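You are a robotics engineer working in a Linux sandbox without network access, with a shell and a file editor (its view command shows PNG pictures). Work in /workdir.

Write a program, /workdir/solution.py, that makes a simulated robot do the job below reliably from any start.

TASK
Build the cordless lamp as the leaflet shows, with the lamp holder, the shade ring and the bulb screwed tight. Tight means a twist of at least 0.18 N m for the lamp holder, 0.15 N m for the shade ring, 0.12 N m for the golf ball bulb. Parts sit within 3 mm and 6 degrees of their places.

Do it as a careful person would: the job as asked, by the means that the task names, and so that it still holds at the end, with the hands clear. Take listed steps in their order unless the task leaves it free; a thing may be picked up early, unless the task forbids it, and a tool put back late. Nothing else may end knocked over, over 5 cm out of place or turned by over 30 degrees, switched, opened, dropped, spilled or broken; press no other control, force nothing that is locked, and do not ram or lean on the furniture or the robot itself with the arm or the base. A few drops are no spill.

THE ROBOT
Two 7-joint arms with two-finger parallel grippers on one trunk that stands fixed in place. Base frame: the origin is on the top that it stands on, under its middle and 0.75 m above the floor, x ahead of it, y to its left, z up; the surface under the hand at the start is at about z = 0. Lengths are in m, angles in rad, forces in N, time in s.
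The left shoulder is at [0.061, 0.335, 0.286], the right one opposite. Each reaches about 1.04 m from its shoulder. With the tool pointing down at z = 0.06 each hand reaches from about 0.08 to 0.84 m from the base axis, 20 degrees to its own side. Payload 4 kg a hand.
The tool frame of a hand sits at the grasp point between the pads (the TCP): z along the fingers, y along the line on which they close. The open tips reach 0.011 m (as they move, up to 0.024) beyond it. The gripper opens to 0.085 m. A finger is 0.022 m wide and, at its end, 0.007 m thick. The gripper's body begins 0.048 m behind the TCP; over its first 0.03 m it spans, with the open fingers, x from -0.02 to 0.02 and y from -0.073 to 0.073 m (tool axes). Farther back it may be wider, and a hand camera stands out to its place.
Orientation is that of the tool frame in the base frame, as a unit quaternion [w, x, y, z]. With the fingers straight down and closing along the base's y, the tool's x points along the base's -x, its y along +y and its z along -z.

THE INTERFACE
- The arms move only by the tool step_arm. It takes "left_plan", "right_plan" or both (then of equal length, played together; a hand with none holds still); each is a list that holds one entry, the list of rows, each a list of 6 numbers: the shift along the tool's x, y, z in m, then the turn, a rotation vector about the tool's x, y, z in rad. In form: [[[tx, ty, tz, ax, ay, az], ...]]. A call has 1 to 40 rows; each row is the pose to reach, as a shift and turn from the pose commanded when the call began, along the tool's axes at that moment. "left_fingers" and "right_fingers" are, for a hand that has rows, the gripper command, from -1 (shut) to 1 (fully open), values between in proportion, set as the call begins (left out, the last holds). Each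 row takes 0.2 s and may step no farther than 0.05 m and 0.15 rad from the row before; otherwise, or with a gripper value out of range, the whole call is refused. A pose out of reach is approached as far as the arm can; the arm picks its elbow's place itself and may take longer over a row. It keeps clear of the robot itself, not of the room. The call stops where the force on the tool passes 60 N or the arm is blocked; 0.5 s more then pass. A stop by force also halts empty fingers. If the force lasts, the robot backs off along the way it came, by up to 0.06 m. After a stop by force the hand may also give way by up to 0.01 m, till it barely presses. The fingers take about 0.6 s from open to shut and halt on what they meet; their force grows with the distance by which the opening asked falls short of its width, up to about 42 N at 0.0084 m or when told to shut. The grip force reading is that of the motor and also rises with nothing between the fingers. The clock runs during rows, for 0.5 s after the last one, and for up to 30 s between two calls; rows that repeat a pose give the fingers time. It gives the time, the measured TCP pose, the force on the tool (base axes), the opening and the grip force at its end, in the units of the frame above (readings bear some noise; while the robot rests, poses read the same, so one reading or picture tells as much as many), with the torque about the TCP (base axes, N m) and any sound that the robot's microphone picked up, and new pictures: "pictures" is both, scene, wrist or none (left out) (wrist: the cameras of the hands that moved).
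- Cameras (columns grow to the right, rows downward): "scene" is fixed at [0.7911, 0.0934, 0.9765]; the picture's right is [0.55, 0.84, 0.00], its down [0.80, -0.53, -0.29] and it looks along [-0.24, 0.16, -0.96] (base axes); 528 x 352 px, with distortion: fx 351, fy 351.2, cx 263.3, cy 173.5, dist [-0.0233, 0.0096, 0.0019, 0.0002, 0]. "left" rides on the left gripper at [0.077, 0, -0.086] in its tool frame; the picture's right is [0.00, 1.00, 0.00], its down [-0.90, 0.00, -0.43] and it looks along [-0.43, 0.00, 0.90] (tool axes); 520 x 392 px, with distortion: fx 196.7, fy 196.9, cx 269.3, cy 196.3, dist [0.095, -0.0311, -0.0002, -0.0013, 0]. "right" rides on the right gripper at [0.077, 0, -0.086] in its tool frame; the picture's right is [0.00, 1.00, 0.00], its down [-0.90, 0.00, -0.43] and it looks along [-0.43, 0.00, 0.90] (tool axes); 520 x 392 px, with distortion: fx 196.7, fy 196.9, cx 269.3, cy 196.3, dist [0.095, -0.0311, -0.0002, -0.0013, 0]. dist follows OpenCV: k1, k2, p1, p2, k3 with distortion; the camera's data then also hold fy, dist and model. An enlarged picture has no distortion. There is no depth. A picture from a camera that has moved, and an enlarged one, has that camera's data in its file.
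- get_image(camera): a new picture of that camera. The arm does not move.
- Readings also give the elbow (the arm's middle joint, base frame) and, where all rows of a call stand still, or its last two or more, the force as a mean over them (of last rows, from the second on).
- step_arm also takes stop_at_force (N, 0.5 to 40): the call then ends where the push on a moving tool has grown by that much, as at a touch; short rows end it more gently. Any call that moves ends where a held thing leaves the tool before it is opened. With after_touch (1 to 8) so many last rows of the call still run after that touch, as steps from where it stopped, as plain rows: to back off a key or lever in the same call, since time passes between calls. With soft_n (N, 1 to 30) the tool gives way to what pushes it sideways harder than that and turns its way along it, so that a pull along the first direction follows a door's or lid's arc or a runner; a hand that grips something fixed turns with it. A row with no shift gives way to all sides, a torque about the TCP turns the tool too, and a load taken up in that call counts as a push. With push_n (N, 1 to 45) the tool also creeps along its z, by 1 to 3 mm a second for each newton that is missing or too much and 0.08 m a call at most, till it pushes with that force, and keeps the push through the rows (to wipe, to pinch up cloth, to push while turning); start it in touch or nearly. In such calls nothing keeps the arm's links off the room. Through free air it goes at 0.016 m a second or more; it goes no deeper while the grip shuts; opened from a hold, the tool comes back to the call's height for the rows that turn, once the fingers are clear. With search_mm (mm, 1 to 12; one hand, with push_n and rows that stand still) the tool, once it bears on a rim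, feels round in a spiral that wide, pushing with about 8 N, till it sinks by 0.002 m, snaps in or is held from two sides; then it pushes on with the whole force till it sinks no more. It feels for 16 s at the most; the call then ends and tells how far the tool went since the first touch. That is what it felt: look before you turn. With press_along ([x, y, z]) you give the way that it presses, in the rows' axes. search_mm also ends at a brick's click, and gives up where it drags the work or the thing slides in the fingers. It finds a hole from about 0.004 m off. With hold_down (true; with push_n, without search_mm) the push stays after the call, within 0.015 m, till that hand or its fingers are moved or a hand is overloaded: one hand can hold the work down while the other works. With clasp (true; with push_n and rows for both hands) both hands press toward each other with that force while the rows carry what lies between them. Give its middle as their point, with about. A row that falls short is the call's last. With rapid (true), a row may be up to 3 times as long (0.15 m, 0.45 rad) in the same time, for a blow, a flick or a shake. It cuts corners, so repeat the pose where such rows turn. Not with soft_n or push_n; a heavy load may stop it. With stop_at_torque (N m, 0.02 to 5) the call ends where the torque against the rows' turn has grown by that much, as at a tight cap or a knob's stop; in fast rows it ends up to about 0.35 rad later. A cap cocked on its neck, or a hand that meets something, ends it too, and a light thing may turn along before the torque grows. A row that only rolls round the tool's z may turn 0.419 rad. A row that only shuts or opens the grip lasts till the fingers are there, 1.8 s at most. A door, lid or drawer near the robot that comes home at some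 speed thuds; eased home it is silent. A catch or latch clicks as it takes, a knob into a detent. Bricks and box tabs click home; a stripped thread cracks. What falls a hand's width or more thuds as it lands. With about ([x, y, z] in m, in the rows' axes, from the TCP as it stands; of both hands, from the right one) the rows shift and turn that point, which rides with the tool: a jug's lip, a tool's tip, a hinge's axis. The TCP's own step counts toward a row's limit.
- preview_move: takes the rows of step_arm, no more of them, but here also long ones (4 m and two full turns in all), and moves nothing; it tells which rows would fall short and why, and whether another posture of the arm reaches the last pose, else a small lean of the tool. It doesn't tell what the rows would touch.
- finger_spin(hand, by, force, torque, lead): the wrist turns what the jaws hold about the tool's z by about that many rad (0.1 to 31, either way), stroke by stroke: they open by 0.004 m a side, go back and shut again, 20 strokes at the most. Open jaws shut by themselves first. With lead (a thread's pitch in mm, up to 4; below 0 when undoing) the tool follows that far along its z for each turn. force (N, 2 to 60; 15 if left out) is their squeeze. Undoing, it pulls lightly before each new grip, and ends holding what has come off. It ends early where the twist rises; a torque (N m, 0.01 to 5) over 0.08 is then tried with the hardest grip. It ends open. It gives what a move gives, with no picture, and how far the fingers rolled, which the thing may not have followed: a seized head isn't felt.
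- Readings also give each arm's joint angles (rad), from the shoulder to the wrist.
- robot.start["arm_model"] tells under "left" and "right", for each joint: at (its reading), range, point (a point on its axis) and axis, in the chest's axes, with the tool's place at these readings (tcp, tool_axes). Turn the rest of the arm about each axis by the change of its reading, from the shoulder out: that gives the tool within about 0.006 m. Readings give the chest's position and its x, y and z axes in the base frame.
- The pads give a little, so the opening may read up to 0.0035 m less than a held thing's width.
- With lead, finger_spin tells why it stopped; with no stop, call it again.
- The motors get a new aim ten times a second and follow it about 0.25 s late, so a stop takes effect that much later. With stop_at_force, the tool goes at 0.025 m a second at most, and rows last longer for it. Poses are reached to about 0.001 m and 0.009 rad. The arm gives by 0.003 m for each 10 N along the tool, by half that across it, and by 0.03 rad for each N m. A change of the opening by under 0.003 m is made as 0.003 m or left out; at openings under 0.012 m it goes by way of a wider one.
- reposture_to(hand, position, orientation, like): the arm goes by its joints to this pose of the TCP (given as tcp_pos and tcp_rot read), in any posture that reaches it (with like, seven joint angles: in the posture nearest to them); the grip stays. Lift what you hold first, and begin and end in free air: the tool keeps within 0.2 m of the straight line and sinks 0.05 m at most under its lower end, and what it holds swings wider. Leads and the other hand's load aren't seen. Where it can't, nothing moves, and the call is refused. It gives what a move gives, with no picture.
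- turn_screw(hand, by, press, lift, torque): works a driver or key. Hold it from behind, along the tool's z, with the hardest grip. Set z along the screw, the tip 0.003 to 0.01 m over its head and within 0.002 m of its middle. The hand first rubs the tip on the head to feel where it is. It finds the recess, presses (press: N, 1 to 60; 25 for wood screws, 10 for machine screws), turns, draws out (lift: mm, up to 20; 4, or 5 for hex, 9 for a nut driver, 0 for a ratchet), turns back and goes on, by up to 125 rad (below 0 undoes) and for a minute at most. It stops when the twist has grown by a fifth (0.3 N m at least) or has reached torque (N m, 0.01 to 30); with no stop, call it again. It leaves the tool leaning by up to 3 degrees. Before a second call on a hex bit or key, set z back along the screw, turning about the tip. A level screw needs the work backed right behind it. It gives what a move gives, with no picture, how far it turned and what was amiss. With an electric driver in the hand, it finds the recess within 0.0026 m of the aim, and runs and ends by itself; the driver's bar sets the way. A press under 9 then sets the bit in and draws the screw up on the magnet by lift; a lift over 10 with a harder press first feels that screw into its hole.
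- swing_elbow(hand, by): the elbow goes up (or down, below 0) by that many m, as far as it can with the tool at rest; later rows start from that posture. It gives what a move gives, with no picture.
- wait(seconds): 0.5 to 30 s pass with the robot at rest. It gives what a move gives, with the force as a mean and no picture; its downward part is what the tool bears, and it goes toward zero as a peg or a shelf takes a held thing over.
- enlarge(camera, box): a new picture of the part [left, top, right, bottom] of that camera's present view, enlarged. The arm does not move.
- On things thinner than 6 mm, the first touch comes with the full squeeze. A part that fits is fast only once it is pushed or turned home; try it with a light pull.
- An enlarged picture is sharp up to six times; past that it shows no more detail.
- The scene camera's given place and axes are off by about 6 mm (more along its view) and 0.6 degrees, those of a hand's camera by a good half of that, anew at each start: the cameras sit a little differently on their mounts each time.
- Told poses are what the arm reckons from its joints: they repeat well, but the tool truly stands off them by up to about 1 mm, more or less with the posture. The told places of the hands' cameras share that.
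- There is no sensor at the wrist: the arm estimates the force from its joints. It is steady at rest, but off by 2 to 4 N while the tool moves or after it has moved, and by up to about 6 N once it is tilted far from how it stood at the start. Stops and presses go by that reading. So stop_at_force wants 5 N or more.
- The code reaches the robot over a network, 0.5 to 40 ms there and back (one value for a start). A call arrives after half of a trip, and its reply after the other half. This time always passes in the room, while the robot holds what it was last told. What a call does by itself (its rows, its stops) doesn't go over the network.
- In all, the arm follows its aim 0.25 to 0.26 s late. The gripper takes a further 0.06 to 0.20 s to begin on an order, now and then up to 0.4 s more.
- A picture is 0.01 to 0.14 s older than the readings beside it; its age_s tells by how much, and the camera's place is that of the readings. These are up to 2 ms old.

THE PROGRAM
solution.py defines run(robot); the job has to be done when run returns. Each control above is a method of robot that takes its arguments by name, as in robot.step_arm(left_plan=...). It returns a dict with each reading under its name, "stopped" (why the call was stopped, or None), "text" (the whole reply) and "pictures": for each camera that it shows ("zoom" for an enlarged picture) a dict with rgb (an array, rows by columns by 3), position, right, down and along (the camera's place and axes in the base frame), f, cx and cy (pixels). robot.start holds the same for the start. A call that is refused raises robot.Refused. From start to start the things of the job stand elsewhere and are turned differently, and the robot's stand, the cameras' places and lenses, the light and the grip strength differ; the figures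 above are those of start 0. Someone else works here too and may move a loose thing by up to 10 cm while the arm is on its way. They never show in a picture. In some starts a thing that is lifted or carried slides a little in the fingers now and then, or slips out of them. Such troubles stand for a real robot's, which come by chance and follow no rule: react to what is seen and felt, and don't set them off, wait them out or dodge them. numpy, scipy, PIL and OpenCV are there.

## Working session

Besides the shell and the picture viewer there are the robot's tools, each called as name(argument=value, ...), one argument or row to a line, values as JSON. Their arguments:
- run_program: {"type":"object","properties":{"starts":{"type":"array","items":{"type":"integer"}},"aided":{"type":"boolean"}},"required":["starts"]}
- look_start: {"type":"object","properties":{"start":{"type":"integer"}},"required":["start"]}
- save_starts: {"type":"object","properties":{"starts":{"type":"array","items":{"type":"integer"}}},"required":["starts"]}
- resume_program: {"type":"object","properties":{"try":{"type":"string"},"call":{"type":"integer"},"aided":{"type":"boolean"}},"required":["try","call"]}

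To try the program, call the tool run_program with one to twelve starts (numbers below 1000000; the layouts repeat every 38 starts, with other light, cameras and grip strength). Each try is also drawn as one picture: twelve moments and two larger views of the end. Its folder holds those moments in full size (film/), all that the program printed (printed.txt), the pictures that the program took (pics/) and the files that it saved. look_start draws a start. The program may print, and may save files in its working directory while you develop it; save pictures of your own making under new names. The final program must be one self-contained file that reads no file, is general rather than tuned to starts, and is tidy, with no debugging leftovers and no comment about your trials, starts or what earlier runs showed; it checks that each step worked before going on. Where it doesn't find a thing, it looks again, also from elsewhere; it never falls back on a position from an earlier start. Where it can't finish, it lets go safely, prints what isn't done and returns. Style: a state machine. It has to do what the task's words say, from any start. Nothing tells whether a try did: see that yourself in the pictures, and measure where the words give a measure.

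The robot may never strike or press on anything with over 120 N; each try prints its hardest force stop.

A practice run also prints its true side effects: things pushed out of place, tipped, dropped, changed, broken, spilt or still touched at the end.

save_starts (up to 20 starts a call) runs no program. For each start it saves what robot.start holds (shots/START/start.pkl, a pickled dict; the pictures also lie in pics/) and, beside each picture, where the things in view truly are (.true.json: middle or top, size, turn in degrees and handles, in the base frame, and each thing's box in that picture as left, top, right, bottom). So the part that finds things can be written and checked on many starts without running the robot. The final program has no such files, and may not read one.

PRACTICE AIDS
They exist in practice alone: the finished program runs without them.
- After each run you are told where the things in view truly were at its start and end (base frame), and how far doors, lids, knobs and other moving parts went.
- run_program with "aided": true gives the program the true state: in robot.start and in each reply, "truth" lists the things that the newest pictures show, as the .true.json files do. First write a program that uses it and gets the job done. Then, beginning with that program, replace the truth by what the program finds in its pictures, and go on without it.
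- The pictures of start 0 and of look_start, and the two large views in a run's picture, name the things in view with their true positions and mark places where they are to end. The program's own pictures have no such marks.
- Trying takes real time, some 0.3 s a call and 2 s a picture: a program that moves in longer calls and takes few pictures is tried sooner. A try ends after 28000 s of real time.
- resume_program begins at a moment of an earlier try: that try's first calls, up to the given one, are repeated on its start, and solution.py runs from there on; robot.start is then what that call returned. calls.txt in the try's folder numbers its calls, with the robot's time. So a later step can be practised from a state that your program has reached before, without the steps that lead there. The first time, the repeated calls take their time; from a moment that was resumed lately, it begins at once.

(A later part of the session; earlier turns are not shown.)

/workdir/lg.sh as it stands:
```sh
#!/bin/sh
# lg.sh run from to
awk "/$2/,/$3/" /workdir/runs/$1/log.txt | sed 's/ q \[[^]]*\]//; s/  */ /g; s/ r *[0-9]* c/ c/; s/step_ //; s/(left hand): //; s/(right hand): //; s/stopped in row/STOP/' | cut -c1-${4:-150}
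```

```bash
cd /workdir && cat src/p2.py
```

```text
# ------------------------------------------------------------------- parts

def circle(radius, height, count=48):
    """Points of a circle round a part's axis; radius and height in mm."""
    angles = np.arange(count) * 2 * math.pi / count
    return np.stack([radius * np.cos(angles), radius * np.sin(angles), np.full(count, height)], 1) / 1000


@dataclass(frozen=True)
class Piece:
    """A convex solid of revolution, in mm.

    profile: (radius, height) pairs; outline: how far its silhouette can be trusted;
    creases: (radius, height, outward and upward part of the face's normal, trust).
    """
    profile: tuple
    outline: float
    creases: tuple = ()

    @cached_property
    def cloud(self):
        return np.vstack([circle(r, h) for r, h in self.profile])


@dataclass(frozen=True, eq=False)
class Kind:
    """A kind of part. Lengths in m; heights count from its lower end."""
    name: str
    pieces: tuple
    width: float = 0.0     # where the pads take it
    waist: float = 0.0     # the best height for the pads' middle
    ledge: float = 0.0     # the pads have to reach down to here
    tones: tuple = ()      # ranges of its dim and its middling brightness, relative to the table's
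    two_way: bool = False  # fits either way up

    @cached_property
    def height(self):
        return max(h for piece in self.pieces for _, h in piece.profile) / 1000

    @cached_property
    def radius(self):
        return max(r for piece in self.pieces for r, _ in piece.profile) / 1000

    @cached_property
    def cloud(self):
        return np.vstack([piece.cloud[::3] for piece in self.pieces])


def both_ends(height, *creases):
    """Creases (radius, depth under the end face, trust) at the upper and the lower end."""
    return tuple((r, height * (1 + way) / 2 - way * sunk, 0, way, trust)
                 for way in (1, -1) for r, sunk, trust in creases)


def ball(name, diameter, height):
    radius, half = diameter / 2, height / 2
    steps = np.linspace(-1, 1, 21) * math.asin(half / radius)
    profile = tuple((radius * math.cos(a), half + radius * math.sin(a)) for a in steps)
    return Kind(name, (Piece(profile, 1.0, both_ends(height, (5.75, 0.5, 1.0))),),
                diameter / 1000, half / 1000, half / 1000 - 0.004, ((0.8, 1.2), (1.05, 1.32)), True)


def tube(name, diameter, height):
    radius = diameter / 2
    profile = ((radius - 0.7, 0), (radius, 0.7), (radius, height - 0.7), (radius - 0.7, height))
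    ends = both_ends(height, (radius - 0.7, 0, 0.5), (radius, 0.7, 0.7), (6.7, 0, 0.7), (5.75, 1, 1.0))
    return Kind(name, (Piece(profile, 0.25, ends),),
                diameter / 1000, height / 2000, height / 1000 - 0.006, ((0.0, 0.85), (0.3, 2.0)), True)


COLLAR = Kind("foot collar", (Piece(((20, 0), (20, 9), (12, 18)), 0.25, (
    (20, 9, 0.75, 0.66, 0.7), (12, 18, 0, 1, 1.0), (20, 0, 0, -1, 1.0),
    *both_ends(18, (6.7, 0, 0.7), (5.75, 1, 1.0)))),), 0.040, 0.005, 0.005, ((0.2, 0.75), (0.5, 1.5)))
LARGE_BALL = ball("large ball", 56, 52)
MEDIUM_BALL = ball("medium ball", 48, 43)
SMALL_BALL = ball("small ball", 40, 34)
BALLS = (LARGE_BALL, MEDIUM_BALL, SMALL_BALL)
SPACER = tube("spacer", 24, 12)
SLEEVE = tube("neck sleeve", 19, 24)
HOLDER = Kind("lamp holder", (
    Piece(((11, 0), (11, 14)), 0.7, ((11, 0, 0, -1, 0.5), (5.4, 0, 0, -1, 1.0))),
    Piece(((15.5, 14), (17.7, 19), (17.7, 36)), 1.0),
    Piece(((13.2, 36), (13.2, 56), (12.5, 58)), 0.3, ((12.5, 58, 0, 1, 1.0), (7.4, 57.4, 0, 1, 1.0)))),
    0.035, 0.028, 0.029, ((0.3, 1.1), (1.1, 2.0)))
HOLDER_TOP = Kind("holder's top", (
    Piece(((13.2, 0), (13.2, 2), (12.5, 4)), 0.3, ((12.5, 4, 0, 1, 1.0), (7.4, 3.4, 0, 1, 1.0))),))
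RING = Kind("shade ring", (Piece(((19.5, 0), (20.2, 1), (20.2, 14), (19.5, 15)), 1.0, both_ends(
    15, (19.5, 0, 0.7), (14.4, 0, 0.5), (13.3, 1.2, 1.0))),),
    0.040, 0.013, 0.009, ((0.0, 0.45), (0.15, 0.8)), True)
BULB = Kind("bulb", (
    Piece(((5.5, 0), (6.6, 1.5), (6.6, 14)), 0.7),
    Piece(((10.5, 14), (17.5, 25), (17.5, 36), (14.7, 44), (8, 49), (2, 50)), 1.0)),
    0.035, 0.031, 0.028, ((0.95, 2.0), (1.36, 2.0)))
SHADE = Kind("shade", (Piece(((80, 0), (80, 90)), 0.1, (
    (80, 90, 0, 1, 0.5), (77.7, 90, 0, 1, 0.5), (23.5, 35, 0, 1, 1.0), (14.1, 35, 0, 1, 1.0))),),
    0.002, 0.070, 0.068)
BASE = Kind("lamp base", (Piece(((50, 0), (50, 11)), 0.0), Piece(((59, 11), (58.7, 16), (52, 20)), 1.0)))
HUB = 0.0235        # radius of the shade's hub
CAP_WIDTH = 0.0132  # of the bulb
PEG_HEIGHT = 0.024
ROD = Kind("rod", (Piece(((5, 0), (5, 208)), 1.0),))
TOUCH_DOT = Kind("touch dot", (Piece(((8, 0), (8, 6)), 1.0),))
ROD_TIP = Kind("rod tip", (Piece(((5, 0), (5, 9), (3.9, 10)), 0.7, ((3.9, 10, 0, 1, 1.0),)),))


@dataclass
class Thing:
    """A part and where it is: the origin is on its axis at its lower end, z is its axis."""
    kind: Kind
    pose: Pose
    score: float = 0.0

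    @property
    def axis(self):
        return self.pose.R[:, 2]

    @property
    def middle(self):
        return self.at(self.kind.height / 2)

    def at(self, height):
        return self.pose.p + self.axis * height

    def cloud(self):
        return self.pose.to_base(self.kind.cloud)


def posed(kind, middle, axis=UP):
    """A thing with its middle and its axis given; the y of its frame is level."""
    axes = turn(UP * bearing(axis)) @ turn([0.0, angle_between(UP, axis), 0.0])
    return Thing(kind, Pose(middle - axes[:, 2] * kind.height / 2, axes))


# ------------------------------------------------------------------ seeing

def camera_frame(picture):
    axes = np.column_stack([picture["right"], picture["down"], picture["along"]])
    return Pose(np.array(picture["position"]), Rotation.from_matrix(axes).as_matrix())


class View:
    """A picture with its camera."""

    def __init__(self, picture, frame):
        self.rgb, self.frame = picture["rgb"], frame
        self.focal = np.array([picture["f"], picture.get("fy", picture["f"])])
        self.centre = np.array([picture["cx"], picture["cy"]])
        self.dist = np.array(picture.get("dist", np.zeros(5)), float)
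        self.size = np.array(self.rgb.shape[1::-1])
        image = cv2.GaussianBlur(self.rgb.astype(np.float32), (0, 0), 0.9)
        self.light = image.mean(2)
        red, green, blue = np.moveaxis(np.log(image + 4), 2, 0)
        red, blue = red - green, blue - green
        self.wood = (red > 0.13) & (red - blue > 0.31) & (self.light > 45)
        self.green = (red < -0.11) & (red > -0.42) & (blue < -0.045) & (self.light > 25)
        self.grey = ~self.green & (red - blue < 0.17) & (red > -0.2)
        self.blurred = {}
        toned = np.sqrt(image + 4)
        self.gx, self.gy = (cv2.Sobel(toned, -1, dx, 1 - dx, scale=0.125) for dx in (1, 0))
        xx, yy, xy = ((a * b).sum(2) for a, b in ((self.gx, self.gx), (self.gy, self.gy), (self.gx, self.gy)))
        self.grain = max(float(np.sqrt(np.percentile(xx + yy, 30))), 0.02)
        self.flow = np.dstack([xx - yy, 2 * xy]) / (xx + yy + (4 * self.grain) ** 2)[..., None]

    def project(self, points):
        local = self.frame.to_local(points)
        flat = np.clip(local[..., :2] / np.maximum(local[..., 2:], 1e-3), -2.0, 2.0)
        if self.dist.any():
            k1, k2, p1, p2, k3 = self.dist
            x, y = flat[..., 0], flat[..., 1]
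            rr = np.minimum(x * x + y * y, 3.0)
            gain = 1 + rr * (k1 + rr * (k2 + rr * k3))
            flat = np.stack([x * gain + 2 * p1 * x * y + p2 * (rr + 2 * x * x),
                             y * gain + p1 * (rr + 2 * y * y) + 2 * p2 * x * y], -1)
        return flat * self.focal + self.centre

    def rays(self, pixels):
        flat = (np.reshape(pixels, (-1, 1, 2)) - self.centre) / self.focal
        flat = cv2.undistortPoints(flat, np.eye(3), self.dist).reshape(-1, 2)
        return unit(np.column_stack([flat, np.ones(len(flat))])) @ self.frame.R.T

    def on_level(self, pixels, height):
        """Where the rays of these pixels meet a level plane."""
        rays = self.rays(pixels)
        return self.frame.p + rays * ((height - self.frame.p[2]) / np.minimum(rays[:, 2:], -1e-3))

    def soft_flow(self, blur):
        """Edge directions, blurred by about so many pixels."""
        blur = round(blur * 2) / 2
        if blur not in self.blurred:
            self.blurred[blur] = cv2.GaussianBlur(self.flow, (0, 0), blur)
        return self.blurred[blur]

    def holds(self, pixels, border=2):
        return ((pixels > border) & (pixels < self.size - 1 - border)).all(-1)

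    def pixel_size(self, point):
        return self.frame.to_local(point)[2] / self.focal[0]

    def silhouette(self, thing, grow=0):
        mask = np.zeros(self.rgb.shape[:2], np.uint8)
        for piece in thing.kind.pieces:
            pixels = self.project(thing.pose.to_base(piece.cloud))
            cv2.fillConvexPoly(mask, cv2.convexHull(pixels.round().astype(np.int32)), 1)
        return widen(mask, grow)


def depth(mask):
    """Distance of each pixel from the outside of a mask."""
    return cv2.distanceTransform(mask.astype(np.uint8), cv2.DIST_L2, cv2.DIST_MASK_PRECISE)


def widen(mask, by):
    """Grows a mask by so many pixels, or shrinks it."""
    return depth(mask == 0) <= by if by >= 0 else depth(mask) > -by


def sample(image, pixels):
    pixels = pixels.astype(np.float32)
    return cv2.remap(image, pixels[..., 0], pixels[..., 1], cv2.INTER_LINEAR)


def edges_of(thing, view, spacing=3.0):
    """Points on the visible edges of a thing, their normals in the picture, and their trust."""
    eye = thing.pose.to_local(view.frame.p)
    pieces = sorted(thing.kind.pieces, key=lambda piece: abs(np.mean(piece.profile, 0)[1] / 1000 - eye[2]))
    found, covers = [], []
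    for piece in pieces:
        pixels = view.project(thing.pose.to_base(piece.cloud))
        hull = cv2.convexHull(pixels.astype(np.float32), returnPoints=False)[:, 0]
        loops = [(piece.cloud[hull], None, piece.outline)]
        loops += [(circle(r, h), (out, up), trust) for r, h, out, up, trust in piece.creases]
        for loop, face, trust in loops:
            loop = np.vstack([loop, loop[:1]])
            path = view.project(thing.pose.to_base(loop))
            run = np.r_[0, np.cumsum(np.linalg.norm(np.diff(path, axis=0), axis=1))]
            count = int(np.clip(run[-1] / spacing, 8, 90))
            stops = (np.arange(count) + 0.5) * run[-1] / count
            points = np.column_stack([np.interp(stops, run, c) for c in loop.T])
            at = view.project(thing.pose.to_base(points))
            along = np.column_stack([np.interp(stops + 1, run, c, period=run[-1])
                                     - np.interp(stops - 1, run, c, period=run[-1]) for c in path.T])
            seen = np.ones(count, bool)
            if face:
                normal = unit(points * [1, 1, 0]) * face[0] + UP * face[1]
                seen &= (normal * unit(eye - points)).sum(1) > 0.15
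            for cover in covers:
                side, to = np.roll(cover, -1, 0) - cover, at[:, None] - cover
                inward = unit(side)[:, 0] * to[..., 1] - unit(side)[:, 1] * to[..., 0]
                seen &= inward.min(1) < -1.0
            found.append(np.column_stack([thing.pose.to_base(points), unit(along[:, ::-1] * [1, -1]),
                                          np.full(count, trust)])[seen])
        covers.append(pixels[hull])
    found = np.vstack(found)
    return found[:, :3], found[:, 3:5], found[:, 5]


def agreement(flow, pixels, normals, trust):
    """How well the picture's edges run along the given ones: about 1 at best, 0 by chance."""
    doubled = np.column_stack([normals[:, 0] ** 2 - normals[:, 1] ** 2, 2 * normals[:, 0] * normals[:, 1]])
    met = sample(flow, pixels.reshape(-1, len(normals), 2))
    return (met * doubled).sum(2) @ trust / trust.sum()


def slide(thing, view, reach):
    """Slides a thing across the view, up to reach, to where its edges agree best with the picture."""
    points, normals, trust = edges_of(thing, view, 4.0)
    extent = reach / view.pixel_size(thing.middle)
    step = max(1.0, extent / 20)
    grid = np.arange(-extent, extent + step, step)
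    shifts = np.stack(np.meshgrid(grid, grid), -1).reshape(-1, 2)
    scores = agreement(view.soft_flow(0.7 * step), view.project(points) + shifts[:, None], normals, trust)
    middle = view.project(thing.middle)
    start, end = view.rays([middle, middle + shifts[scores.argmax()]])
    if start[2] < -0.6:
        start, end = start / -start[2], end / -end[2]
    distance = np.linalg.norm(thing.middle - view.frame.p) / np.linalg.norm(start)
    return Thing(thing.kind, thing.pose.shifted((end - start) * distance), float(scores.max()))


def fit(thing, view, rise=0.0005, lean=0.003, reach=0.002):
    """Pulls a thing's edges onto the picture's. rise and lean: how far its height and axis may give."""
    kind, prior = thing.kind, thing
    size = view.pixel_size(thing.middle)
    give = np.array([1.0, 1.0, rise, lean, lean, lean])
    for share in (1.0, 1.0, 0.7, 0.5, 0.35, 0.25, 0.25):
        points, normals, trust = edges_of(thing, view)
        pixels = view.project(points)
        window = max(2.0, share * reach / size)
        offsets = np.linspace(-window, window, 2 * math.ceil(window * 2) + 1)
        line = pixels[:, None] + normals[:, None] * offsets[:, None]
        slope = np.linalg.norm(sample(view.gx, line) * normals[:, :1, None]
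                               + sample(view.gy, line) * normals[:, 1:, None], axis=2)
        peaks = (slope > np.roll(slope, 1, 1)) & (slope >= np.roll(slope, -1, 1))
        peaks[:, [0, -1]] = False
        merit = peaks * slope * np.exp(-(offsets / window) ** 2)
        best = merit.argmax(1)
        strength = (slope * peaks)[np.arange(len(best)), best]
        miss = offsets[best]
        weight = trust * view.holds(pixels) * strength ** 2 / (strength ** 2 + (4 * view.grain) ** 2)
        moves = np.hstack([np.tile(np.eye(3), (len(points), 1, 1)),
                           np.cross(np.eye(3), (points - thing.middle)[:, None])])
        J = ((view.project(points[:, None] + 1e-5 * moves) - pixels[:, None]) * normals[:, None]).sum(2) / 1e-5
        drift = np.r_[thing.middle - prior.middle, np.cross(prior.axis, thing.axis)]
        noise = max(1.5, 0.0006 / size)
        change = np.zeros(6)
        for _ in range(4):
            w = weight / (1 + ((miss - J @ change) / (0.4 * window)) ** 2) / noise ** 2
            change = np.linalg.solve((J.T * w) @ J + np.diag(give ** -2), (J.T * w) @ miss - drift / give ** 2)
        thing = posed(kind, thing.middle + change[:3], turn(change[3:]) @ thing.axis)
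    points, normals, trust = edges_of(thing, view)
    thing.score = float(agreement(view.flow, view.project(points), normals, trust)[0])
    return thing


def around(count, lean):
    """Directions that lean so far from the vertical, all round."""
    return [turn(UP * 2 * math.pi * i / count) @ [math.sin(lean), 0.0, math.cos(lean)] for i in range(count)]


def resting(kind, spot, axis):
    """A thing with its middle over spot and its lowest point at spot's height."""
    thing = posed(kind, spot, axis)
    return Thing(kind, thing.pose.shifted(UP * (spot[2] - thing.cloud()[:, 2].min())))


def stances(kind, toppled):
    """The axes with which a part may be met."""
    if not toppled or kind in (SHADE, BASE):
        return [UP]
    if kind.two_way:
        return [UP] + around(24, math.pi / 2)[:12] + around(8, 0.4) + around(12, 0.8)
    return [UP, -UP] + around(24, math.pi / 2)


def bulb_stances(view, pixel):
    """The axes that a bulb with its globe at this pixel may have: if it lies, its grey cap shows."""
    axes = np.array(around(40, math.pi / 2))
    caps = view.project(view.on_level(pixel, BULB.radius + 0.003) - 0.026 * axes)
    return [UP, *axes[sample(view.grey.astype(np.float32), caps[None])[0] > 0.3]]


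def best_fit(guesses, view, reach, rise, lean, lead=0.04):
    """Fits the first guess and the likeliest others, which have to beat its score by lead."""
    first, *others = (slide(guess, view, reach) for guess in guesses)
    best = fit(first, view, rise, lean)
    bar = best.score + lead
    for guess in sorted(others, key=lambda thing: -thing.score)[:3]:
        guess = fit(guess, view, rise, max(lean, 0.2))
        if guess.score > bar:
            best, bar = guess, guess.score
    return best


def ground_of(view, size):
    """Pixels of table and tray; small islands of wood, such as pegs, are left out."""
    return view.green | union(blobs(view.wood, (0.03 / size) ** 2), view.wood.shape)


def plausible(thing, view, ground):
    """From 0 to 1: the thing stands free on table or tray, and has the tones of its kind."""
    kind, size = thing.kind, view.pixel_size(thing.middle)
    if kind is SHADE:
        return 1.0
    inside = view.silhouette(thing)
    halo = widen(inside, 0.006 / size) & ~widen(inside, 0.002 / size)
    inside = widen(inside, -0.002 / size)
    if not inside.any() or not (halo & ground).any():
        return 0.0
    value = min(1.0, 0.35 + 0.8 * ground[halo].mean())
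    light = view.light[inside]
    table = np.median((view.light / np.where(view.green, 0.67, 1.0))[ground])
    for tone, (low, high) in zip(np.percentile(light, [10, 50]), kind.tones):
        excess = max(min(low * table, 240) - tone, tone - high * table, 0) / table
        value *= math.exp(-(excess / 0.2) ** 2)
    return value * min(1.0, view.grey[inside].mean() / 0.35)


def spots(other, size):
    """Middles and half widths of the blobs of a mask."""
    other = widen(widen(other, 0.003 / size), -0.003 / size)
    other = ~union(blobs(~other, (0.034 / size) ** 2), other.shape)
    deep = cv2.GaussianBlur(depth(np.pad(other, 1))[1:-1, 1:-1], (0, 0), 1.0) * size
    peaks = (deep == cv2.dilate(deep, np.ones((9, 9)))) & (deep > 0.0033) & (deep < 0.075)
    found = []
    for y, x in sorted(zip(*np.nonzero(peaks)), key=lambda at: -deep[at]):
        if all(np.hypot(x - u, y - v) * size > max(half, 0.012) for (u, v), half in found):
            found.append(((x, y), deep[y, x]))
    return found


def hull_of(mask):
    hull = np.zeros(mask.shape, np.uint8)
    if mask.any():
        cv2.fillConvexPoly(hull, cv2.convexHull(cv2.findNonZero(mask.astype(np.uint8))), 1)
    return hull > 0


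def blobs(mask, least):
    """The connected pieces of a mask that have at least so many pixels, largest first."""
    count, labels, stats, _ = cv2.connectedComponentsWithStats(mask.astype(np.uint8), connectivity=4)
    areas = stats[:, cv2.CC_STAT_AREA]
    return [labels == i for i in sorted(range(1, count), key=lambda i: -areas[i]) if areas[i] >= least]


def trays_of(green, size):
    """Fills in the trays from those of their pixels that show."""
    return union([hull_of(piece) for piece in blobs(widen(green, -0.002 / size), (0.06 / size) ** 2)], green.shape)


def union(masks, shape):
    return np.any([np.zeros(shape, bool), *masks], 0)


def covered(view, things, margin):
    """The pixels that these things take up."""
    return union([view.silhouette(thing, margin / view.pixel_size(thing.middle)) for thing in things],
                 view.light.shape)


def recognise(view, kinds, known=(), toppled=False):
    """The things of these kinds that a view from above shows beside the known ones, likeliest first."""
    size = view.pixel_size(view.on_level(view.size / 2, 0.02)[0])
    ground = ground_of(view, size)
    table = widen(hull_of(widen(ground, -0.012 / size)), 0.04 / size)
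    found = []
    for pixel, half in spots(table & ~ground & ~covered(view, known, 0.004), size):
        for kind in kinds:
            expected = HUB if kind is SHADE else kind.radius
            if not 0.5 * min(expected, kind.height) < half < 1.35 * expected + 0.004:
                continue
            spot = level(view.on_level(pixel, 0.003 + min(kind.height / 2, 0.035))[0], 0.003)
            axes, lead = (bulb_stances(view, pixel), -0.17) if kind is BULB else (stances(kind, toppled), 0.04)
            thing = best_fit([resting(kind, spot, axis) for axis in axes], view, 0.014, 0.002, 0.03, lead)
            if thing.score > 0.4 and view.holds(view.project(thing.middle), 0.01 / size):
                thing.score *= plausible(thing, view, ground)
                found.append(thing)
    return apart(sorted((thing for thing in found if thing.score > 0.45), key=lambda thing: -thing.score))


def clutter(view, known):
    """Pegs and whatever else stands on the trays beside the known things."""
    size = view.pixel_size(view.on_level(view.size / 2, 0.02)[0])
    hidden = covered(view, known, 0.002)
    trays = trays_of(view.green & ~hidden, size)
    return [posed(tube("peg", 2000 * half + 2, PEG_HEIGHT * 1000), view.on_level(pixel, PEG_HEIGHT / 2)[0])
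            for pixel, half in spots(trays & ~view.green & ~hidden, size)]


def overlap(a, b):
    return span(a.middle, b.middle) < 0.75 * (a.kind.radius + b.kind.radius)


def apart(things):
    """Drops each thing that would stand inside an earlier one."""
    kept = []
    for thing in things:
        if not any(overlap(thing, other) for other in kept):
            kept.append(thing)
    return kept


def darkest_dot(view, base):
    """Brightness against its surroundings, and offset, of the touch dot on the base's near half."""
    offsets = circle(39, 0, 180)
    offsets = offsets[offsets @ (view.frame.p - base.middle) > 0]
    places = (base.at(BASE.height) + offsets)[:, None]
    dot = sample(view.light, view.project(places + circle(4.5, 0, 12))).mean(1)
    beside = np.percentile(sample(view.light, view.project(places + circle(9, 0, 16))), 15, axis=1)
    best = (dot / (beside + 1)).argmin()
    return float(dot[best] / (beside[best] + 1)), offsets[best]


def spoked(shade, view):
    """The shade with the x of its frame along one of its three spokes."""
    cone = np.array([circle(radius, np.interp(radius, (23, 78), (34, 2)), 360) for radius in range(30, 70, 2)])
    pixels = view.project(shade.pose.to_base(cone))
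    tone = np.sqrt(sample(view.light, pixels))
    ridge = np.maximum((tone - np.roll(tone, 4, 1)) * (tone - np.roll(tone, -4, 1)), 0) ** 0.5
    votes = np.median(ridge * view.holds(pixels), 0).reshape(3, 120).sum(0)
    votes = votes + np.roll(votes, 1) + np.roll(votes, -1)
    return Thing(SHADE, shade.pose @ spun(math.radians(votes.argmax())), shade.score)
```

```bash
cd /workdir && cat src/p3.py; cat dev.py
```

```text
def mount_error(sightings):
    """How a hand's camera really sits, from its rays to marks on the lamp's axis.

    sightings: (camera frame as told, the mark as found by it, its true height).
    Also gives the foot of the axis. Stray sightings are left out; None if too few agree.
    """
    def misses(x):
        error = Pose(x[:3], turn(x[3:6]))
        sideways = []
        for told, mark, height in sightings:
            seen, expected = told.to_local(mark), (told @ error).to_local(level(x[6:], height))
            sideways.append(expected[:2] - seen[:2] * expected[2] / seen[2])
        return np.r_[np.ravel(sideways) / 0.0004, x[:3] / 0.003, x[3:6] / 0.005]

    while len(sightings) >= 6:
        best = least_squares(misses, np.r_[np.zeros(6), sightings[0][1][:2]], loss="soft_l1", x_scale=0.001)
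        worst = abs(best.fun[:-6]).argmax()
        if abs(best.fun[worst]) < 3:
            return Pose(best.x[:3], turn(best.x[3:6])), level(best.x[6:], 0.0)
        sightings = sightings[:worst // 2] + sightings[worst // 2 + 1:]
    return None


# ------------------------------------------------------------ keeping clear

def tip_reach(width):
    """How far the finger tips stand beyond the TCP at this opening."""
    return -0.03315 + math.sqrt(0.05715 ** 2 - (width / 2 - 0.0062) ** 2)


def block(x, y, z, step, radius):
    """Spheres (x, y, z, radius) that fill a box; all given in mm."""
    stops = [np.linspace(a, b, 1 + math.ceil((b - a) / step)) for a, b in (x, y, z)]
    return np.stack(np.meshgrid(*stops, radius), -1).reshape(-1, 4) / 1000


@lru_cache
def hand_shape(width):
    """Spheres that cover the hand, in the tool frame. Those of the finger ends have no radius."""
    half, tip = width * 500, tip_reach(width) * 1000
    finger = np.vstack([
        block((-11, 11), (half, half + 7), (tip - 38, tip), 7, 0),
        block((-11, 11), (half + 13.5, half + 13.5), (tip - 38, tip - 6.5), 7, 0),
        block((-13, 13), (half + 1, half + 31), (tip - 57, tip - 38), 10, 2),
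        block((-18, 18), (42, max(64, half + 30)), (-93, tip - 57), 14, 4)])
    palm = block((-18, 18), (-38, 38), (-98, -50), 12, 4)
    motor = block((-53, -33), (-15, 15), (-126, -89), 13, 5)
    camera = block((-8, 8), (-10, 10), (-22, -4), 5, 5)
    camera[:, :3] = camera[:, :3] @ turn([0.0, -0.44, 0.0]).T + [0.076, 0.0, -0.0935]
    bracket = block((30, 70), (-10, 10), (-135, -120), 14, 7)
    module = block((36, 74), (-46, 46), (-167, -148), 16, 8)
    wrist = block((0, 0), (0, 0), (-310, -150), 27, 52)
    return np.vstack([finger, finger * [1, -1, 1, 1], palm, motor, camera, bracket, module, wrist,
                      block((-24, 24), (-24, 24), (-120, -120), 24, 15)])


def load_shape(held):
    """Spheres that cover a held thing, in the tool frame."""
    points = np.vstack([held.kind.cloud * [share, share, 1] for share in (1.0, 0.66, 0.33)])
    return np.column_stack([held.pose.to_base(points), np.zeros(len(points))])


def columns(thing):
    """Upright tubes (x, y, inner radius, outer radius, top) that cover a thing."""
    if thing.kind is SHADE:
        return [(*thing.middle[:2], 0.0777, SHADE.radius, thing.cloud()[:, 2].max()),
                (*thing.middle[:2], -1.0, SHADE.radius, thing.at(0.0355)[2])]
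    lean = math.hypot(*thing.axis[:2])
    rims = [(thing.at(h / 1000), r / 1000) for piece in thing.kind.pieces
            for r, h in piece.profile[::-1][::1 + len(piece.profile) // 8]]
    if lean < 0.02 and len(rims) <= 4:
        return [(*thing.middle[:2], -1.0, thing.kind.radius, max(at[2] for at, _ in rims))]
    return [(*at[:2], -1.0, radius, at[2] + radius * lean) for at, radius in rims]


class Terrain:
    """What lies below the hand: table, trays, and high ground wherever neither has been seen."""
    CELL = 0.0025
    CORNER = np.array([-0.25, -1.15])
    SHAPE = (560, 920)
    WALLS = 0.3     # farther than this from the table, anything may stand
    HIGH = 0.275    # the leaflet and the seats round the table stay below this
    LOOSE = 0.1     # and so do loose parts below this
    FLOOR, RIM = 0.005, 0.015
    WOOD, TRAY, VAGUE = 1, 2, 3

    def __init__(self):
        self.labels = np.zeros(self.SHAPE, np.uint8)
        self.places = np.dstack([*(np.indices(self.SHAPE) * self.CELL + self.CORNER[:, None, None]),
                                 np.full(self.SHAPE, 0.01)])
        self.table, self.trays, self.scanned = np.zeros((3, *self.SHAPE), bool)
        self.pending = np.ones(self.SHAPE, bool)
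        self.layers = [(self.HIGH, np.full(self.SHAPE, -1.0))]

    def cells(self, points):
        index = np.rint((points[..., :2] - self.CORNER) / self.CELL).astype(int)
        return tuple(np.moveaxis(np.clip(index, 0, np.array(self.SHAPE) - 1), -1, 0))

    def paint(self, view, things, sharp):
        """Enters what a view shows of table and trays. Only a sharp view overrules earlier ones."""
        shown = np.select([covered(view, things, 0.004), view.green, view.wood],
                          [0, self.TRAY if sharp else self.VAGUE, self.WOOD])
        pixels = view.project(self.places)
        seen = view.holds(pixels) & (unit(view.frame.p - self.places)[..., 2] > 0.55)
        column, row = pixels[seen].round().astype(int).T
        new, old = shown[row, column], self.labels[seen]
        self.labels[seen] = np.where((old == 0) | (new > 0) & sharp, new, old)
        if sharp:
            inner = widen(seen, -0.03 / self.CELL)
            self.scanned |= inner
            self.pending &= ~inner
            for thing in things:
                self.labels[self.within(thing.middle, thing.kind.radius + 0.005) & (self.labels == 0)] = self.VAGUE
        self.rebuild()

    def within(self, spot, radius):
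        return np.hypot(self.places[..., 0] - spot[0], self.places[..., 1] - spot[1]) < radius

    def next_pending(self, thorough):
        """The spot round which most still wants a look: of the trays' surroundings, or of all the table."""
        wanted = self.pending & self.table & (self.layers[0][1] > 0.01)
        if not thorough:
            wanted &= widen(widen(self.labels >= self.TRAY, -0.02 / self.CELL), 0.09 / self.CELL)
        weight = cv2.GaussianBlur(wanted[::4, ::4].astype(np.float32), (0, 0), 9)
        if weight.max() < (0.03 if thorough else 0.07):
            return None
        spot = self.places[::4, ::4][np.unravel_index(weight.argmax(), weight.shape)]
        self.pending &= ~self.within(spot, 0.1)
        return spot

    def rebuild(self):
        def grown(mask, by):
            return widen(mask, by / self.CELL)

        def distance(mask):
            return np.clip((depth(~mask) - depth(mask)) * self.CELL, -1.0, 1.0)

        solid = grown(grown(grown(self.labels > 0, 0.008), -0.028), 0.02)
        pieces = blobs(solid, 1)
        if not pieces:
            return
        self.table = hull_of(pieces[0])
        self.trays = grown(trays_of((self.labels == self.TRAY) & self.table, self.CELL), 0.003)
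        strange = grown(grown(~(self.trays | (self.labels > 0) & self.table), -0.035), 0.04)
        standing = strange & grown(self.table, -0.025)
        high = strange & (grown(standing, 0.1) | ~grown(self.table, 0.06))
        self.layers = [(self.HIGH, distance(high)), (self.LOOSE, distance(~self.scanned)),
                       (self.RIM, distance(self.trays & ~grown(self.trays, -0.008))),
                       (self.FLOOR, distance(self.trays)), (np.inf, distance(~grown(self.table, self.WALLS)))]

    def height(self, spot):
        """Of the surface that a thing stands on there."""
        return self.FLOOR if self.trays[self.cells(spot)] else 0.0

    def gaps(self, spheres, tubes=()):
        """Room round each sphere, up to 0.04. Heights are known better than places, and count twice."""
        x, y, z, radius = spheres.reshape(-1, 4).T
        bottom = z - radius
        gap = np.minimum(2 * bottom, 0.04)
        cells = self.cells(spheres.reshape(-1, 4))
        for top, distance in self.layers:
            gap = np.minimum(gap, np.maximum(distance[cells] - radius, 2 * (bottom - top)))
        for u, v, inner, outer, top in tubes:
            near = np.flatnonzero((bottom < top + 0.02) & (abs(x - u) < outer + 0.1))
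            off = np.hypot(x[near] - u, y[near] - v)
            aside = np.maximum(off - outer, inner - off) - radius[near]
            gap[near] = np.minimum(gap[near], np.maximum(aside, 2 * (bottom[near] - top)))
        return gap.reshape(spheres.shape[:-1])


@dataclass(frozen=True)
class Grip:
    """A way to hold a part: the tool's pose in the part's frame, the width between the pads, and a cost."""
    pose: Pose
    width: float
    cost: float = 0.0

    @property
    def tilt(self):
        """How far the tool leans from the part's axis; positive with the camera toward the part's top."""
        return math.atan2(self.pose.R[2, 0], -self.pose.R[2, 2])

    @property
    def passable(self):
        """Whether it leaves a bulb's cap free for the other hand."""
        return self.width == BULB.width and abs(self.tilt) < 1.85


# How far the finger tips pass the held spot, how far that lies above the part's waist, and the cost.
HOLDS = ((0.009, 0.0, 0.0), (0.009, 0.003, 0.4), (0.005, 0.0, 0.6),
         (0.005, 0.02, 1.2), (0.005, -0.007, 1.2), (0.002, 0.0, 2.5))


def grips(kind, tilt):
    """The grips that take a part with the tool leaning so far from its axis, the firmest first."""
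    axes = tool_axes(0.0, tilt)
    along, across = abs(math.cos(tilt)) + 1e-6, abs(math.sin(tilt)) + 1e-6
    if kind is SHADE:
        places = ((0.0, 0.0789), (0.0, -0.0789))
    else:
        places = ((0.0, 0.0),) + ((0.007, 0.0), (-0.007, 0.0)) * (across < 0.1)
    for (x, y), (inset, lift, cost) in product(places, HOLDS):
        lowest = inset * along + 0.011 * across + 0.002
        highest = kind.ledge + min(inset / along, 0.011 / across)
        if lowest <= highest:
            spot = np.array([x, y, np.clip(max(kind.waist, lowest) + lift, lowest, highest)])
            yield Grip(Pose(spot - axes[:, 2] * (tip_reach(kind.width) - inset), axes), kind.width, cost + 200 * abs(x))


def end_grips(kind):
    """The grips that take a lying part by its two ends."""
    for x, (inset, cost), way in product((0.0, 0.005, -0.005), ((0.009, 1.0), (0.005, 1.3)), (1, -1)):
        axes = tool_axes(0.0, math.pi / 2) @ turn(UP * way * math.pi / 2)
        spot = UP * kind.height / 2 - axes @ [x, 0.0, tip_reach(kind.height) - inset]
        yield Grip(Pose(spot, axes), kind.height, cost + 200 * abs(x))


@dataclass
class Grasp:
    """A tool pose at a part, the width held, the opening to come and go with, and how good it is."""
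    pose: Pose = None
    width: float = 0.0
    opening: float = 0.0
    merit: float = -np.inf

    def __bool__(self):
        return bool(self.merit > -np.inf)


class Planner:
    """Chooses grasps and ways for one arm that keep clear of the terrain and of the given tubes."""
    TILTS = np.radians([way * tilt for tilt in (0, 15, 30, 40, 50, 62, 75, 90, 105, 120, 135) for way in (1, -1)][1:])
    HOVER = 0.055

    def __init__(self, chain, terrain, tubes):
        self.chain, self.terrain, self.tubes = chain, terrain, tubes

    def hand_gaps(self, p, R, shape):
        centres = p[:, None] + shape[:, :3] @ R.transpose(0, 2, 1)
        return self.terrain.gaps(np.dstack([centres, np.tile(shape[:, 3], (len(p), 1))]), self.tubes)

    def forearm_gap(self, q):
        points = self.chain.forward(q)[2]
        shares = np.linspace(0.15, 1.0, 6)[:, None]
        centres = points[:, 5, None] + shares * (points[:, 3] - points[:, 5])[:, None]
        return self.terrain.gaps(np.dstack([centres, np.full(centres.shape[:2], 0.06)])).min(1)

    def rate(self, poses, widths, rise):
        """Merits of tool poses that are entered from so much above; -inf where that can't be done."""
        merit = np.full(len(poses), -np.inf)
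        p, R = np.array([pose.p for pose in poses]), np.array([pose.R for pose in poses])
        shape = np.vstack([hand_shape(width) for width in widths])
        gaps = self.hand_gaps(p, R, shape)
        free = np.flatnonzero(gaps.min(1) > 0.002)
        if len(free):
            low, low_margin = self.chain.solve([poses[i] for i in free])
            high, high_margin = self.chain.solve([poses[i].shifted(UP * rise) for i in free])
            margin = np.minimum(low_margin, high_margin)
            sound = (margin > 0.12) & (abs(high - low).max(1) < 0.5 + 3 * rise) & (self.forearm_gap(low) > 0.02)
            beside = gaps[free][:, shape[:, 3] > 0].min(1)
            merit[free] = np.where(sound, np.minimum(gaps[free].min(1) / 0.004, 1.0) + 0.7 * beside / 0.04
                                   + np.minimum(margin / 0.6, 1.0), -np.inf)
        return merit

    def best(self, pose, grip, spare, rise, ways=24):
        """The best tool pose with this grip, tried in so many ways round the axis of a part's pose."""
        poses = [pose @ spun(2 * math.pi * i / ways) @ grip.pose for i in range(ways)]
        poses = [pose for pose in poses if pose.R[2, 2] < -0.15]
        if not poses:
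            return Grasp()
        merits = self.rate(poses, (grip.width + 0.006, grip.width + spare), rise)
        return Grasp(poses[merits.argmax()], grip.width, grip.width + spare, merits.max() - grip.cost)

    def placement(self, seat, grip, rise):
        """The best way to bring a part to its seat. The shade's spokes keep to the seat's."""
        return self.best(seat.pose, grip, 0.008, rise, 3 if seat.kind is SHADE else 24)

    def grasp(self, thing, favourites, onward):
        """The best grasp. favourites: the best tilts of the tool; onward: a grip's merit for what follows."""
        kind, best, lying = thing.kind, Grasp(), abs(thing.axis[2]) < 0.7
        ends = [thing] + [posed(kind, thing.middle, -thing.axis)] * int(lying and kind.two_way)
        families = [(3 * abs(tilt - np.array(favourites)).min(), list(grips(kind, tilt))) for tilt in self.TILTS]
        if lying and kind.height < FULL_OPEN - 0.02:
            families.append((0.0, list(end_grips(kind))))
        for cost, family in sorted(families, key=lambda family: family[0]):
            extra = onward(family[0]) - min(cost, 3.0) if family else -np.inf
            for grip, (spare, tight), end in product(family, ((0.016, 0.0), (0.008, 0.5)), ends):
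                if extra - grip.cost - tight + 2.7 > best.merit:
                    grasp = self.best(end.pose, grip, 0.028 if kind is SHADE else spare, self.HOVER)
                    grasp.merit += extra - tight
                    best = max(best, grasp, key=lambda grasp: grasp.merit)
        return best

    def viewpoint(self, mount, point, distance, slants):
        """A tool pose whose camera looks at a point from so far, at the first slant that can be reached."""
        outward = bearing(point - self.chain.shoulder)
        poses = []
        for slant, aside in product(slants, (0.0, 0.8, -0.8, 1.6, -1.6)):
            axes = tool_axes(outward + aside, slant + 0.14)
            poses.append(Pose(point - tool_axes(outward + aside, slant)[:, 2] * distance - axes @ mount.p, axes))
        room = self.hand_gaps(np.array([pose.p for pose in poses]), np.array([pose.R for pose in poses]),
                              hand_shape(FULL_OPEN)).min(1)
        sound = np.flatnonzero((self.chain.solve(poses)[1] > 0.2) & (room > 0.03))
        return poses[sound[0]] if len(sound) else None

    def free_spots(self, kind, near):
        """Places on the table with room for a part and the fingers, the handiest first."""
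        terrain = self.terrain
        spots = terrain.places[::16, ::16][widen(terrain.table, -0.06 / terrain.CELL)[::16, ::16]]
        spots = np.array([level(spot, terrain.height(spot)) for spot in spots])
        radius = max(kind.radius, kind.height / 2) + 0.025
        room = terrain.gaps(np.column_stack([spots + UP * (radius + 0.003), np.full(len(spots), radius)]), self.tubes)
        return sorted(spots[room > 0.002], key=lambda spot: abs(span(spot, self.chain.shoulder) - 0.52)
                      + 0.3 * span(spot, near) + 0.1 * (spot[2] < terrain.FLOOR))

    def route(self, start, q, goal, shape, room):
        """Tool poses from start to goal: up, across by the joints, and down. None if there is no way."""
        rises = (0.0, 0.03, 0.07, 0.12, 0.18, 0.25, 0.33)
        tops = [start.shifted(UP * rise) for rise in rises]
        firsts, misses = self.chain.refine(np.tile(q, (len(rises), 1)), np.array([top.p for top in tops]),
                                           np.array([top.R for top in tops]), 12, 0.0)
        ends = [goal.shifted(UP * rise) for rise in rises]
        lasts, margins = self.chain.solve(ends)
        ups = self.stages(tops, (misses < 0.002) & (self.chain.margin(firsts) > -0.05), shape, room)
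        downs = self.stages(ends, margins > 0.05, shape, room)
        for i, j, arch in sorted(product(ups, downs, (0.0, 0.25, 0.5)),
                                 key=lambda way: rises[way[0]] + rises[way[1]] + way[2]):
            share = np.linspace(0, 1, 3 + int(abs(lasts[j] - firsts[i]).max() / 0.03 + 40 * arch))[:, None]
            path = firsts[i] + share * (lasts[j] - firsts[i])
            path += arch * np.sin(math.pi * share) * [0, -1, 0, 0, 0, 0.5, 0]
            p, R = self.chain.forward(path)[:2]
            if (self.chain.margin(path[1:]).min() > -0.05 and self.forearm_gap(path).min() > 0.02
                    and self.hand_gaps(p, R, shape).min() > room):
                rows = np.maximum(np.linalg.norm(np.diff(p, axis=0), axis=1) / 0.032,
                                  np.linalg.norm(rotvec(R[1:] @ R[:-1].transpose(0, 2, 1)), axis=1) / 0.105)
                marks = np.flatnonzero(np.diff(np.floor(np.cumsum(rows)))) + 1
                return [tops[i]] * 2 + [Pose(p[k], R[k]) for k in marks] + [ends[j]] * 2 + [goal]
        return None

    def stages(self, poses, reachable, shape, room):
        """Those of a rising row of poses that can be reached and leave room to move sideways."""
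        gaps = self.hand_gaps(np.array([pose.p for pose in poses]), np.array([pose.R for pose in poses]), shape)
        return np.flatnonzero(np.cumprod(reachable) * (gaps.min(1) > room))


# ======== development harness (never part of the final program)
import pickle, time, traceback, copy
np.set_printoptions(precision=3, suppress=True, linewidth=220)
LOGF = None
TRUTH = {}
T0 = time.time()
NOW = [0.0, 0, 0]
NAMES = {'foot collar':'foot collar','large ball':'large crystal ball','medium ball':'medium crystal ball','small ball':'small crystal ball','spacer':'spacer','neck sleeve':'neck sleeve','lamp holder':'lamp holder','shade ring':'shade ring','bulb':'golf ball bulb','shade':'drum shade','lamp base':'lamp base','rod tip':'lamp base',"holder's top":'lamp holder'}
def log(*a):
    print(f'[{NOW[0]:6.1f} r{time.time()-T0:5.0f} c{NOW[1]}]', *a, file=LOGF, flush=True)
def mm(v): return np.round(np.asarray(v)*1000,1)
class Spy:
    def __init__(s, robot): s.r = robot; s.start = robot.start; s.Refused = robot.Refused
    def __getattr__(s, name):
        f = getattr(s.r, name)
        def call(**k):
            r = f(**k); NOW[1] += 1
            if 'time_s' in r: NOW[0] = r['time_s']
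            if r.get('pictures'): NOW[2] += 1; TRUTH['now'] = r.get('truth') or []
            if name not in ('get_image', 'enlarge'):
                side = k.get('hand') or ('left' if 'left_plan' in k else 'right')
                rows = k.get(side + '_plan', [[]])[0]
                odd = [l for l in r['text'].split('\n') if any(w in l for w in ('reach', 'sound', 'thud', 'click', 'crack', 'short'))]
                log('    ', name[:5], len(rows), {a[-7:]: round(b, 3) for a, b in k.items() if isinstance(b, (int, float))}, 'p', mm(r[side+'_tcp_pos']), 'F', np.round(r[side+'_contact_force'],1), 'Mz', r[side+'_moment'][2], 'w', round(r[side+'_grip_width']*1000,1), r[side+'_grasp_force'], 'q', np.round(r[side+'_joint angles'],1), r['stopped'] or '', *odd)
            return r
        return call
def versus(t):
    c = [x for x in TRUTH.get('now', []) if x['name'] == NAMES.get(t.kind.name)]
    if not c: return 'at %s' % mm(t.middle)
    x = min(c, key=lambda x: np.linalg.norm(t.middle - x['centre']))
    return 'at %s err %s tilt %.1f/%s' % (mm(t.middle), mm(t.middle - x['centre']), math.degrees(angle_between(t.axis, UP)), x.get('tilt'))
def shot(view, things, tag):
    im = view.rgb.copy()
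    for t in things:
        if t.kind.name == 'peg':
            cv2.circle(im, tuple(view.project(t.middle).round().astype(int).tolist()), int(t.kind.radius / view.pixel_size(t.middle)), (0, 255, 255), 1); continue
        P, n, w = edges_of(t, view)
        for u, ww in zip(view.project(P), w): cv2.circle(im, tuple(int(round(v)) for v in u), 0, (255, 0, 0) if ww > .6 else (0, 0, 255), -1)
        u = view.project(t.middle); cv2.putText(im, f'{t.kind.name[:9]} {t.score:.2f}', (int(np.clip(u[0]-30, 0, 400)), int(np.clip(u[1]-t.kind.radius/view.pixel_size(t.middle)-4, 26, 380))), 0, 0.45, (255, 255, 0), 1)
    cv2.putText(im, f'{NOW[1]} {tag}', (3, 12), 0, 0.45, (0, 255, 255), 1)
    cv2.imwrite(f'o{NOW[1]:04d}_{tag}.jpg', im[..., ::-1], [cv2.IMWRITE_JPEG_QUALITY, 88])
REC = []
def wrapf(name, after):
    f = globals()[name]
    def g(*a, **k):
        r = f(*a, **k); after(r, *a, **k); return r
    globals()[name] = g
def wrapm(cls, name, before=None, after=None):
    f = getattr(cls, name)
    def g(self, *a, **k):
        if before: before(self, *a, **k)
        r = f(self, *a, **k)
        if after: after(self, r, *a, **k)
        return r
    setattr(cls, name, g)
def plain(t): return (t.kind.name, t.pose.p, t.pose.R, t.score, t.kind.radius)
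def keepview(view, tag, **more):
    REC.append(dict(call=NOW[1], tag=tag, frame=(view.frame.p, view.frame.R), truth=TRUTH.get('now'), f=view.focal, c=view.centre, png=cv2.imencode('.jpg', view.rgb, [cv2.IMWRITE_JPEG_QUALITY, 97, cv2.IMWRITE_JPEG_SAMPLING_FACTOR, cv2.IMWRITE_JPEG_SAMPLING_FACTOR_444])[1], **more))
DEPTH = [0]
_rec = recognise
def recognise(view, kinds, known=(), toppled=False):
    DEPTH[0] += 1; r = _rec(view, kinds, known, toppled); DEPTH[0] -= 1
    for t in r: log('  saw', t.kind.name, round(t.score, 2), versus(t))
    shot(view, r + (clutter(view, list(known) + r) if len(kinds) != 1 or kinds[0] is not BASE else []), 'scan'); keepview(view, 'scan', known=[plain(t) for t in known], found=[plain(t) for t in r], kinds=[k.name for k in kinds]); return r
def _bf(r, guesses, view, *a, **k):
    if not DEPTH[0]:
        log('  fit', r.kind.name, round(r.score, 2), 'moved', mm(r.middle - guesses[0].middle), versus(r)); shot(view, [r], 'fit'); keepview(view, 'fit', guess=plain(guesses[0]), found=[plain(r)], args=a)
wrapf('best_fit', _bf)
wrapf('mount_error', lambda r, s: log('  MOUNT', len(s), r and (mm(r[0].p), mm(rotvec(r[0].R)), 'axis', mm(r[1]))))
def describe(g): return 'none' if not g else 'merit %.2f head %.0f tilt %.0f open %.0f p %s' % (g.merit, math.degrees(bearing(g.pose.R[:, 0])), math.degrees(math.asin(np.clip(g.pose.R[2, 0], -1, 1))), g.opening * 1000, mm(g.pose.p))
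wrapm(Planner, 'grasp', after=lambda s, r, *a: log('  grasp', describe(r)))
wrapm(Job, 'travel', after=lambda s, r, goal, *a, **k: r or log('  TRAVEL FAILED', goal and mm(goal.p)))
wrapm(Job, 'inspect', after=lambda s, r: log('  held', r, s.held and (mm(s.held.pose.p), s.held.axis)))
wrapm(Job, 'stroke', after=lambda s, r, *a: log('  TWIST %.2f' % r, 'at %.2f' % (s.turned + a[0]), np.round(a, 4)))
wrapf('darkest_dot', lambda r, v, b: log('  DOT %.2f %.0f' % (r[0], math.degrees(bearing(r[1]))), [x['yaw'] for x in TRUTH['now'] if x['name'] == 'lamp base']))
wrapf('spoked', lambda r, s, v: log('  SPOKE %.0f' % (math.degrees(bearing(r.pose.R[:, 0])) % 120), [x['yaw'] % 120 for x in TRUTH['now'] if x['name'] == 'drum shade']))
def snapshot(job):
    d = {k: v for k, v in job.__dict__.items() if k in ('axis', 'dot', 'done', 'toppled', 'width', 'turned')}
    d.update(width=job.arm.gauge, side=job.arm.side, err=(job.arm.mount_error.p, job.arm.mount_error.R), mount=(job.arm.mount.p, job.arm.mount.R), loose=[plain(t) for t in job.loose], target=job.target and plain(job.target), held=job.held and plain(job.held), q=job.arm.q, pose=(job.arm.pose.p, job.arm.pose.R),
             labels=cv2.imencode('.png', job.terrain.labels)[1], scanned=cv2.imencode('.png', job.terrain.scanned.astype(np.uint8))[1])
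    return d
SNAP = []
def entering(name):
    def f(job):
        log('STATE', name, STEPS[min(job.done, len(STEPS) - 1)].kind.name, job.done); SNAP.append(dict(snapshot(job), state=name, call=NOW[1]))
        if job.done >= STOP_AFTER and name not in ('finish', 'give_up'): raise StopIteration
    return f
for _s in State:
    if _s is not State.END: wrapm(Job, _s.name.lower(), before=entering(_s.name.lower()))
def run(robot):
    global LOGF
    LOGF = open('log.txt', 'w')
    job = Job(Spy(robot))
    try: job.run()
    except StopIteration: pass
    except Exception: log(traceback.format_exc()); print(traceback.format_exc()[-600:])
    pickle.dump(dict(rec=REC, snap=SNAP, start={k: v for k, v in robot.start.items() if k != 'pictures'}), open('dev.pkl', 'wb'))
    print('done', job.done, 'sim', NOW[0], 'real', round(time.time() - T0), 'again', {f'{d}:{s.name}': n for (d, s), n in job.visits.items() if n > 1 or s.name in ('RECOVER', 'SET_DOWN')})
```

```bash
cd /workdir && ./lg.sh 023_start24 'STATE align large' 'STATE check large' 170 | head -50
```

```text
[ 194.8 c90] STATE align large ball 1
[ 200.9 c91] 25 {} p [ 470.9 -235.2 287.8] F [0.4 0.6 0. ] Mz 0.0 w 55.2 31.1 
[ 200.9 c92] fit rod tip 0.36 moved [-0.5 1.5 0. ] at [ 456. -307.3 223. ] err [ 0. 0.7 109. ] tilt 0.0/0
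[ 200.9 c93] fit lamp base 0.91 moved [-0.1 0.5 0. ] at [ 456.5 -308.3 10. ] err [ 0.5 -0.3 -104. ] tilt 0.0/0
[ 200.9 c94] fit rod tip 0.35 moved [-0.3 1. 0. ] at [ 456.1 -307.3 223. ] err [ 0.1 0.7 109. ] tilt 0.0/0
[ 200.9 c94] STATE align large ball 1
[ 200.9 c95] fit rod tip 0.38 moved [-0.5 1.5 0. ] at [ 456. -307.3 223. ] err [ 0. 0.7 109. ] tilt 0.0/0
[ 200.9 c96] fit lamp base 0.92 moved [-0.4 0.3 0. ] at [ 456.1 -308.4 10. ] err [ 0.1 -0.4 -104. ] tilt 0.0/0
[ 200.9 c97] fit rod tip 0.68 moved [-0.9 0.3 0. ] at [ 455.3 -308.2 223. ] err [ -0.7 -0.2 109. ] tilt 0.0/0
[ 205.1 c98] 15 {} p [ 454.1 -316.3 275.5] F [-0.2 1.5 -2.5] Mz 0.17 w 55.2 31.6 
[ 205.1 c99] fit large ball 0.58 moved [-0.1 -0.1 0. ] at [ 455.1 -308.2 269.2] err [ 0.1 -0.2 1.2] tilt 0.2/2
[ 205.1 c99] held True (array([19.5, 0.3, 27.6]), array([-0.764, 0.003, -0.645]))
[ 206.3 c100] 3 {} p [ 454.8 -316.5 268.9] F [ 0.1 1.4 -2.3] Mz 0.3 w 55.2 31.2 
[ 206.3 c100] STATE lower large ball 1
[ 207.1 c101] 1 {} p [ 454.6 -316.9 264.3] F [-0.3 2. -2.8] Mz 0.22 w 55.2 31.6 
[ 209.2 c102] 8 {'t_force': 7} p [ 454.1 -316.5 252.5] F [ 0.5 1.9 -1.5] Mz 0.26 w 55.2 31.5 
[ 217.0 c103] 36 {'t_force': 7} p [ 455.3 -316.9 74.5] F [ 0.2 1.1 -0.7] Mz 0.43 w 55.2 30.9 
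[ 219.1 c104] 7 {'t_force': 7} p [ 454.5 -317.2 71.3] F [0.2 1.9 0.5] Mz 0.27 w 55.2 31.1 STOP 7 the force on the tool changed by as much as was asked; the commanded pose
[ 220.4 c105] 3 {'fingers': 0.506} p [ 454.5 -317.2 71.2] F [0.3 2.1 0.3] Mz 0.25 w 63.9 0.1 
[ 221.7 c106] 4 {} p [ 454.9 -317.4 111.3] F [ 0.5 0.7 -2.5] Mz 0.1 w 63.9 0.0 
[ 221.7 c106] STATE check large ball 1
```

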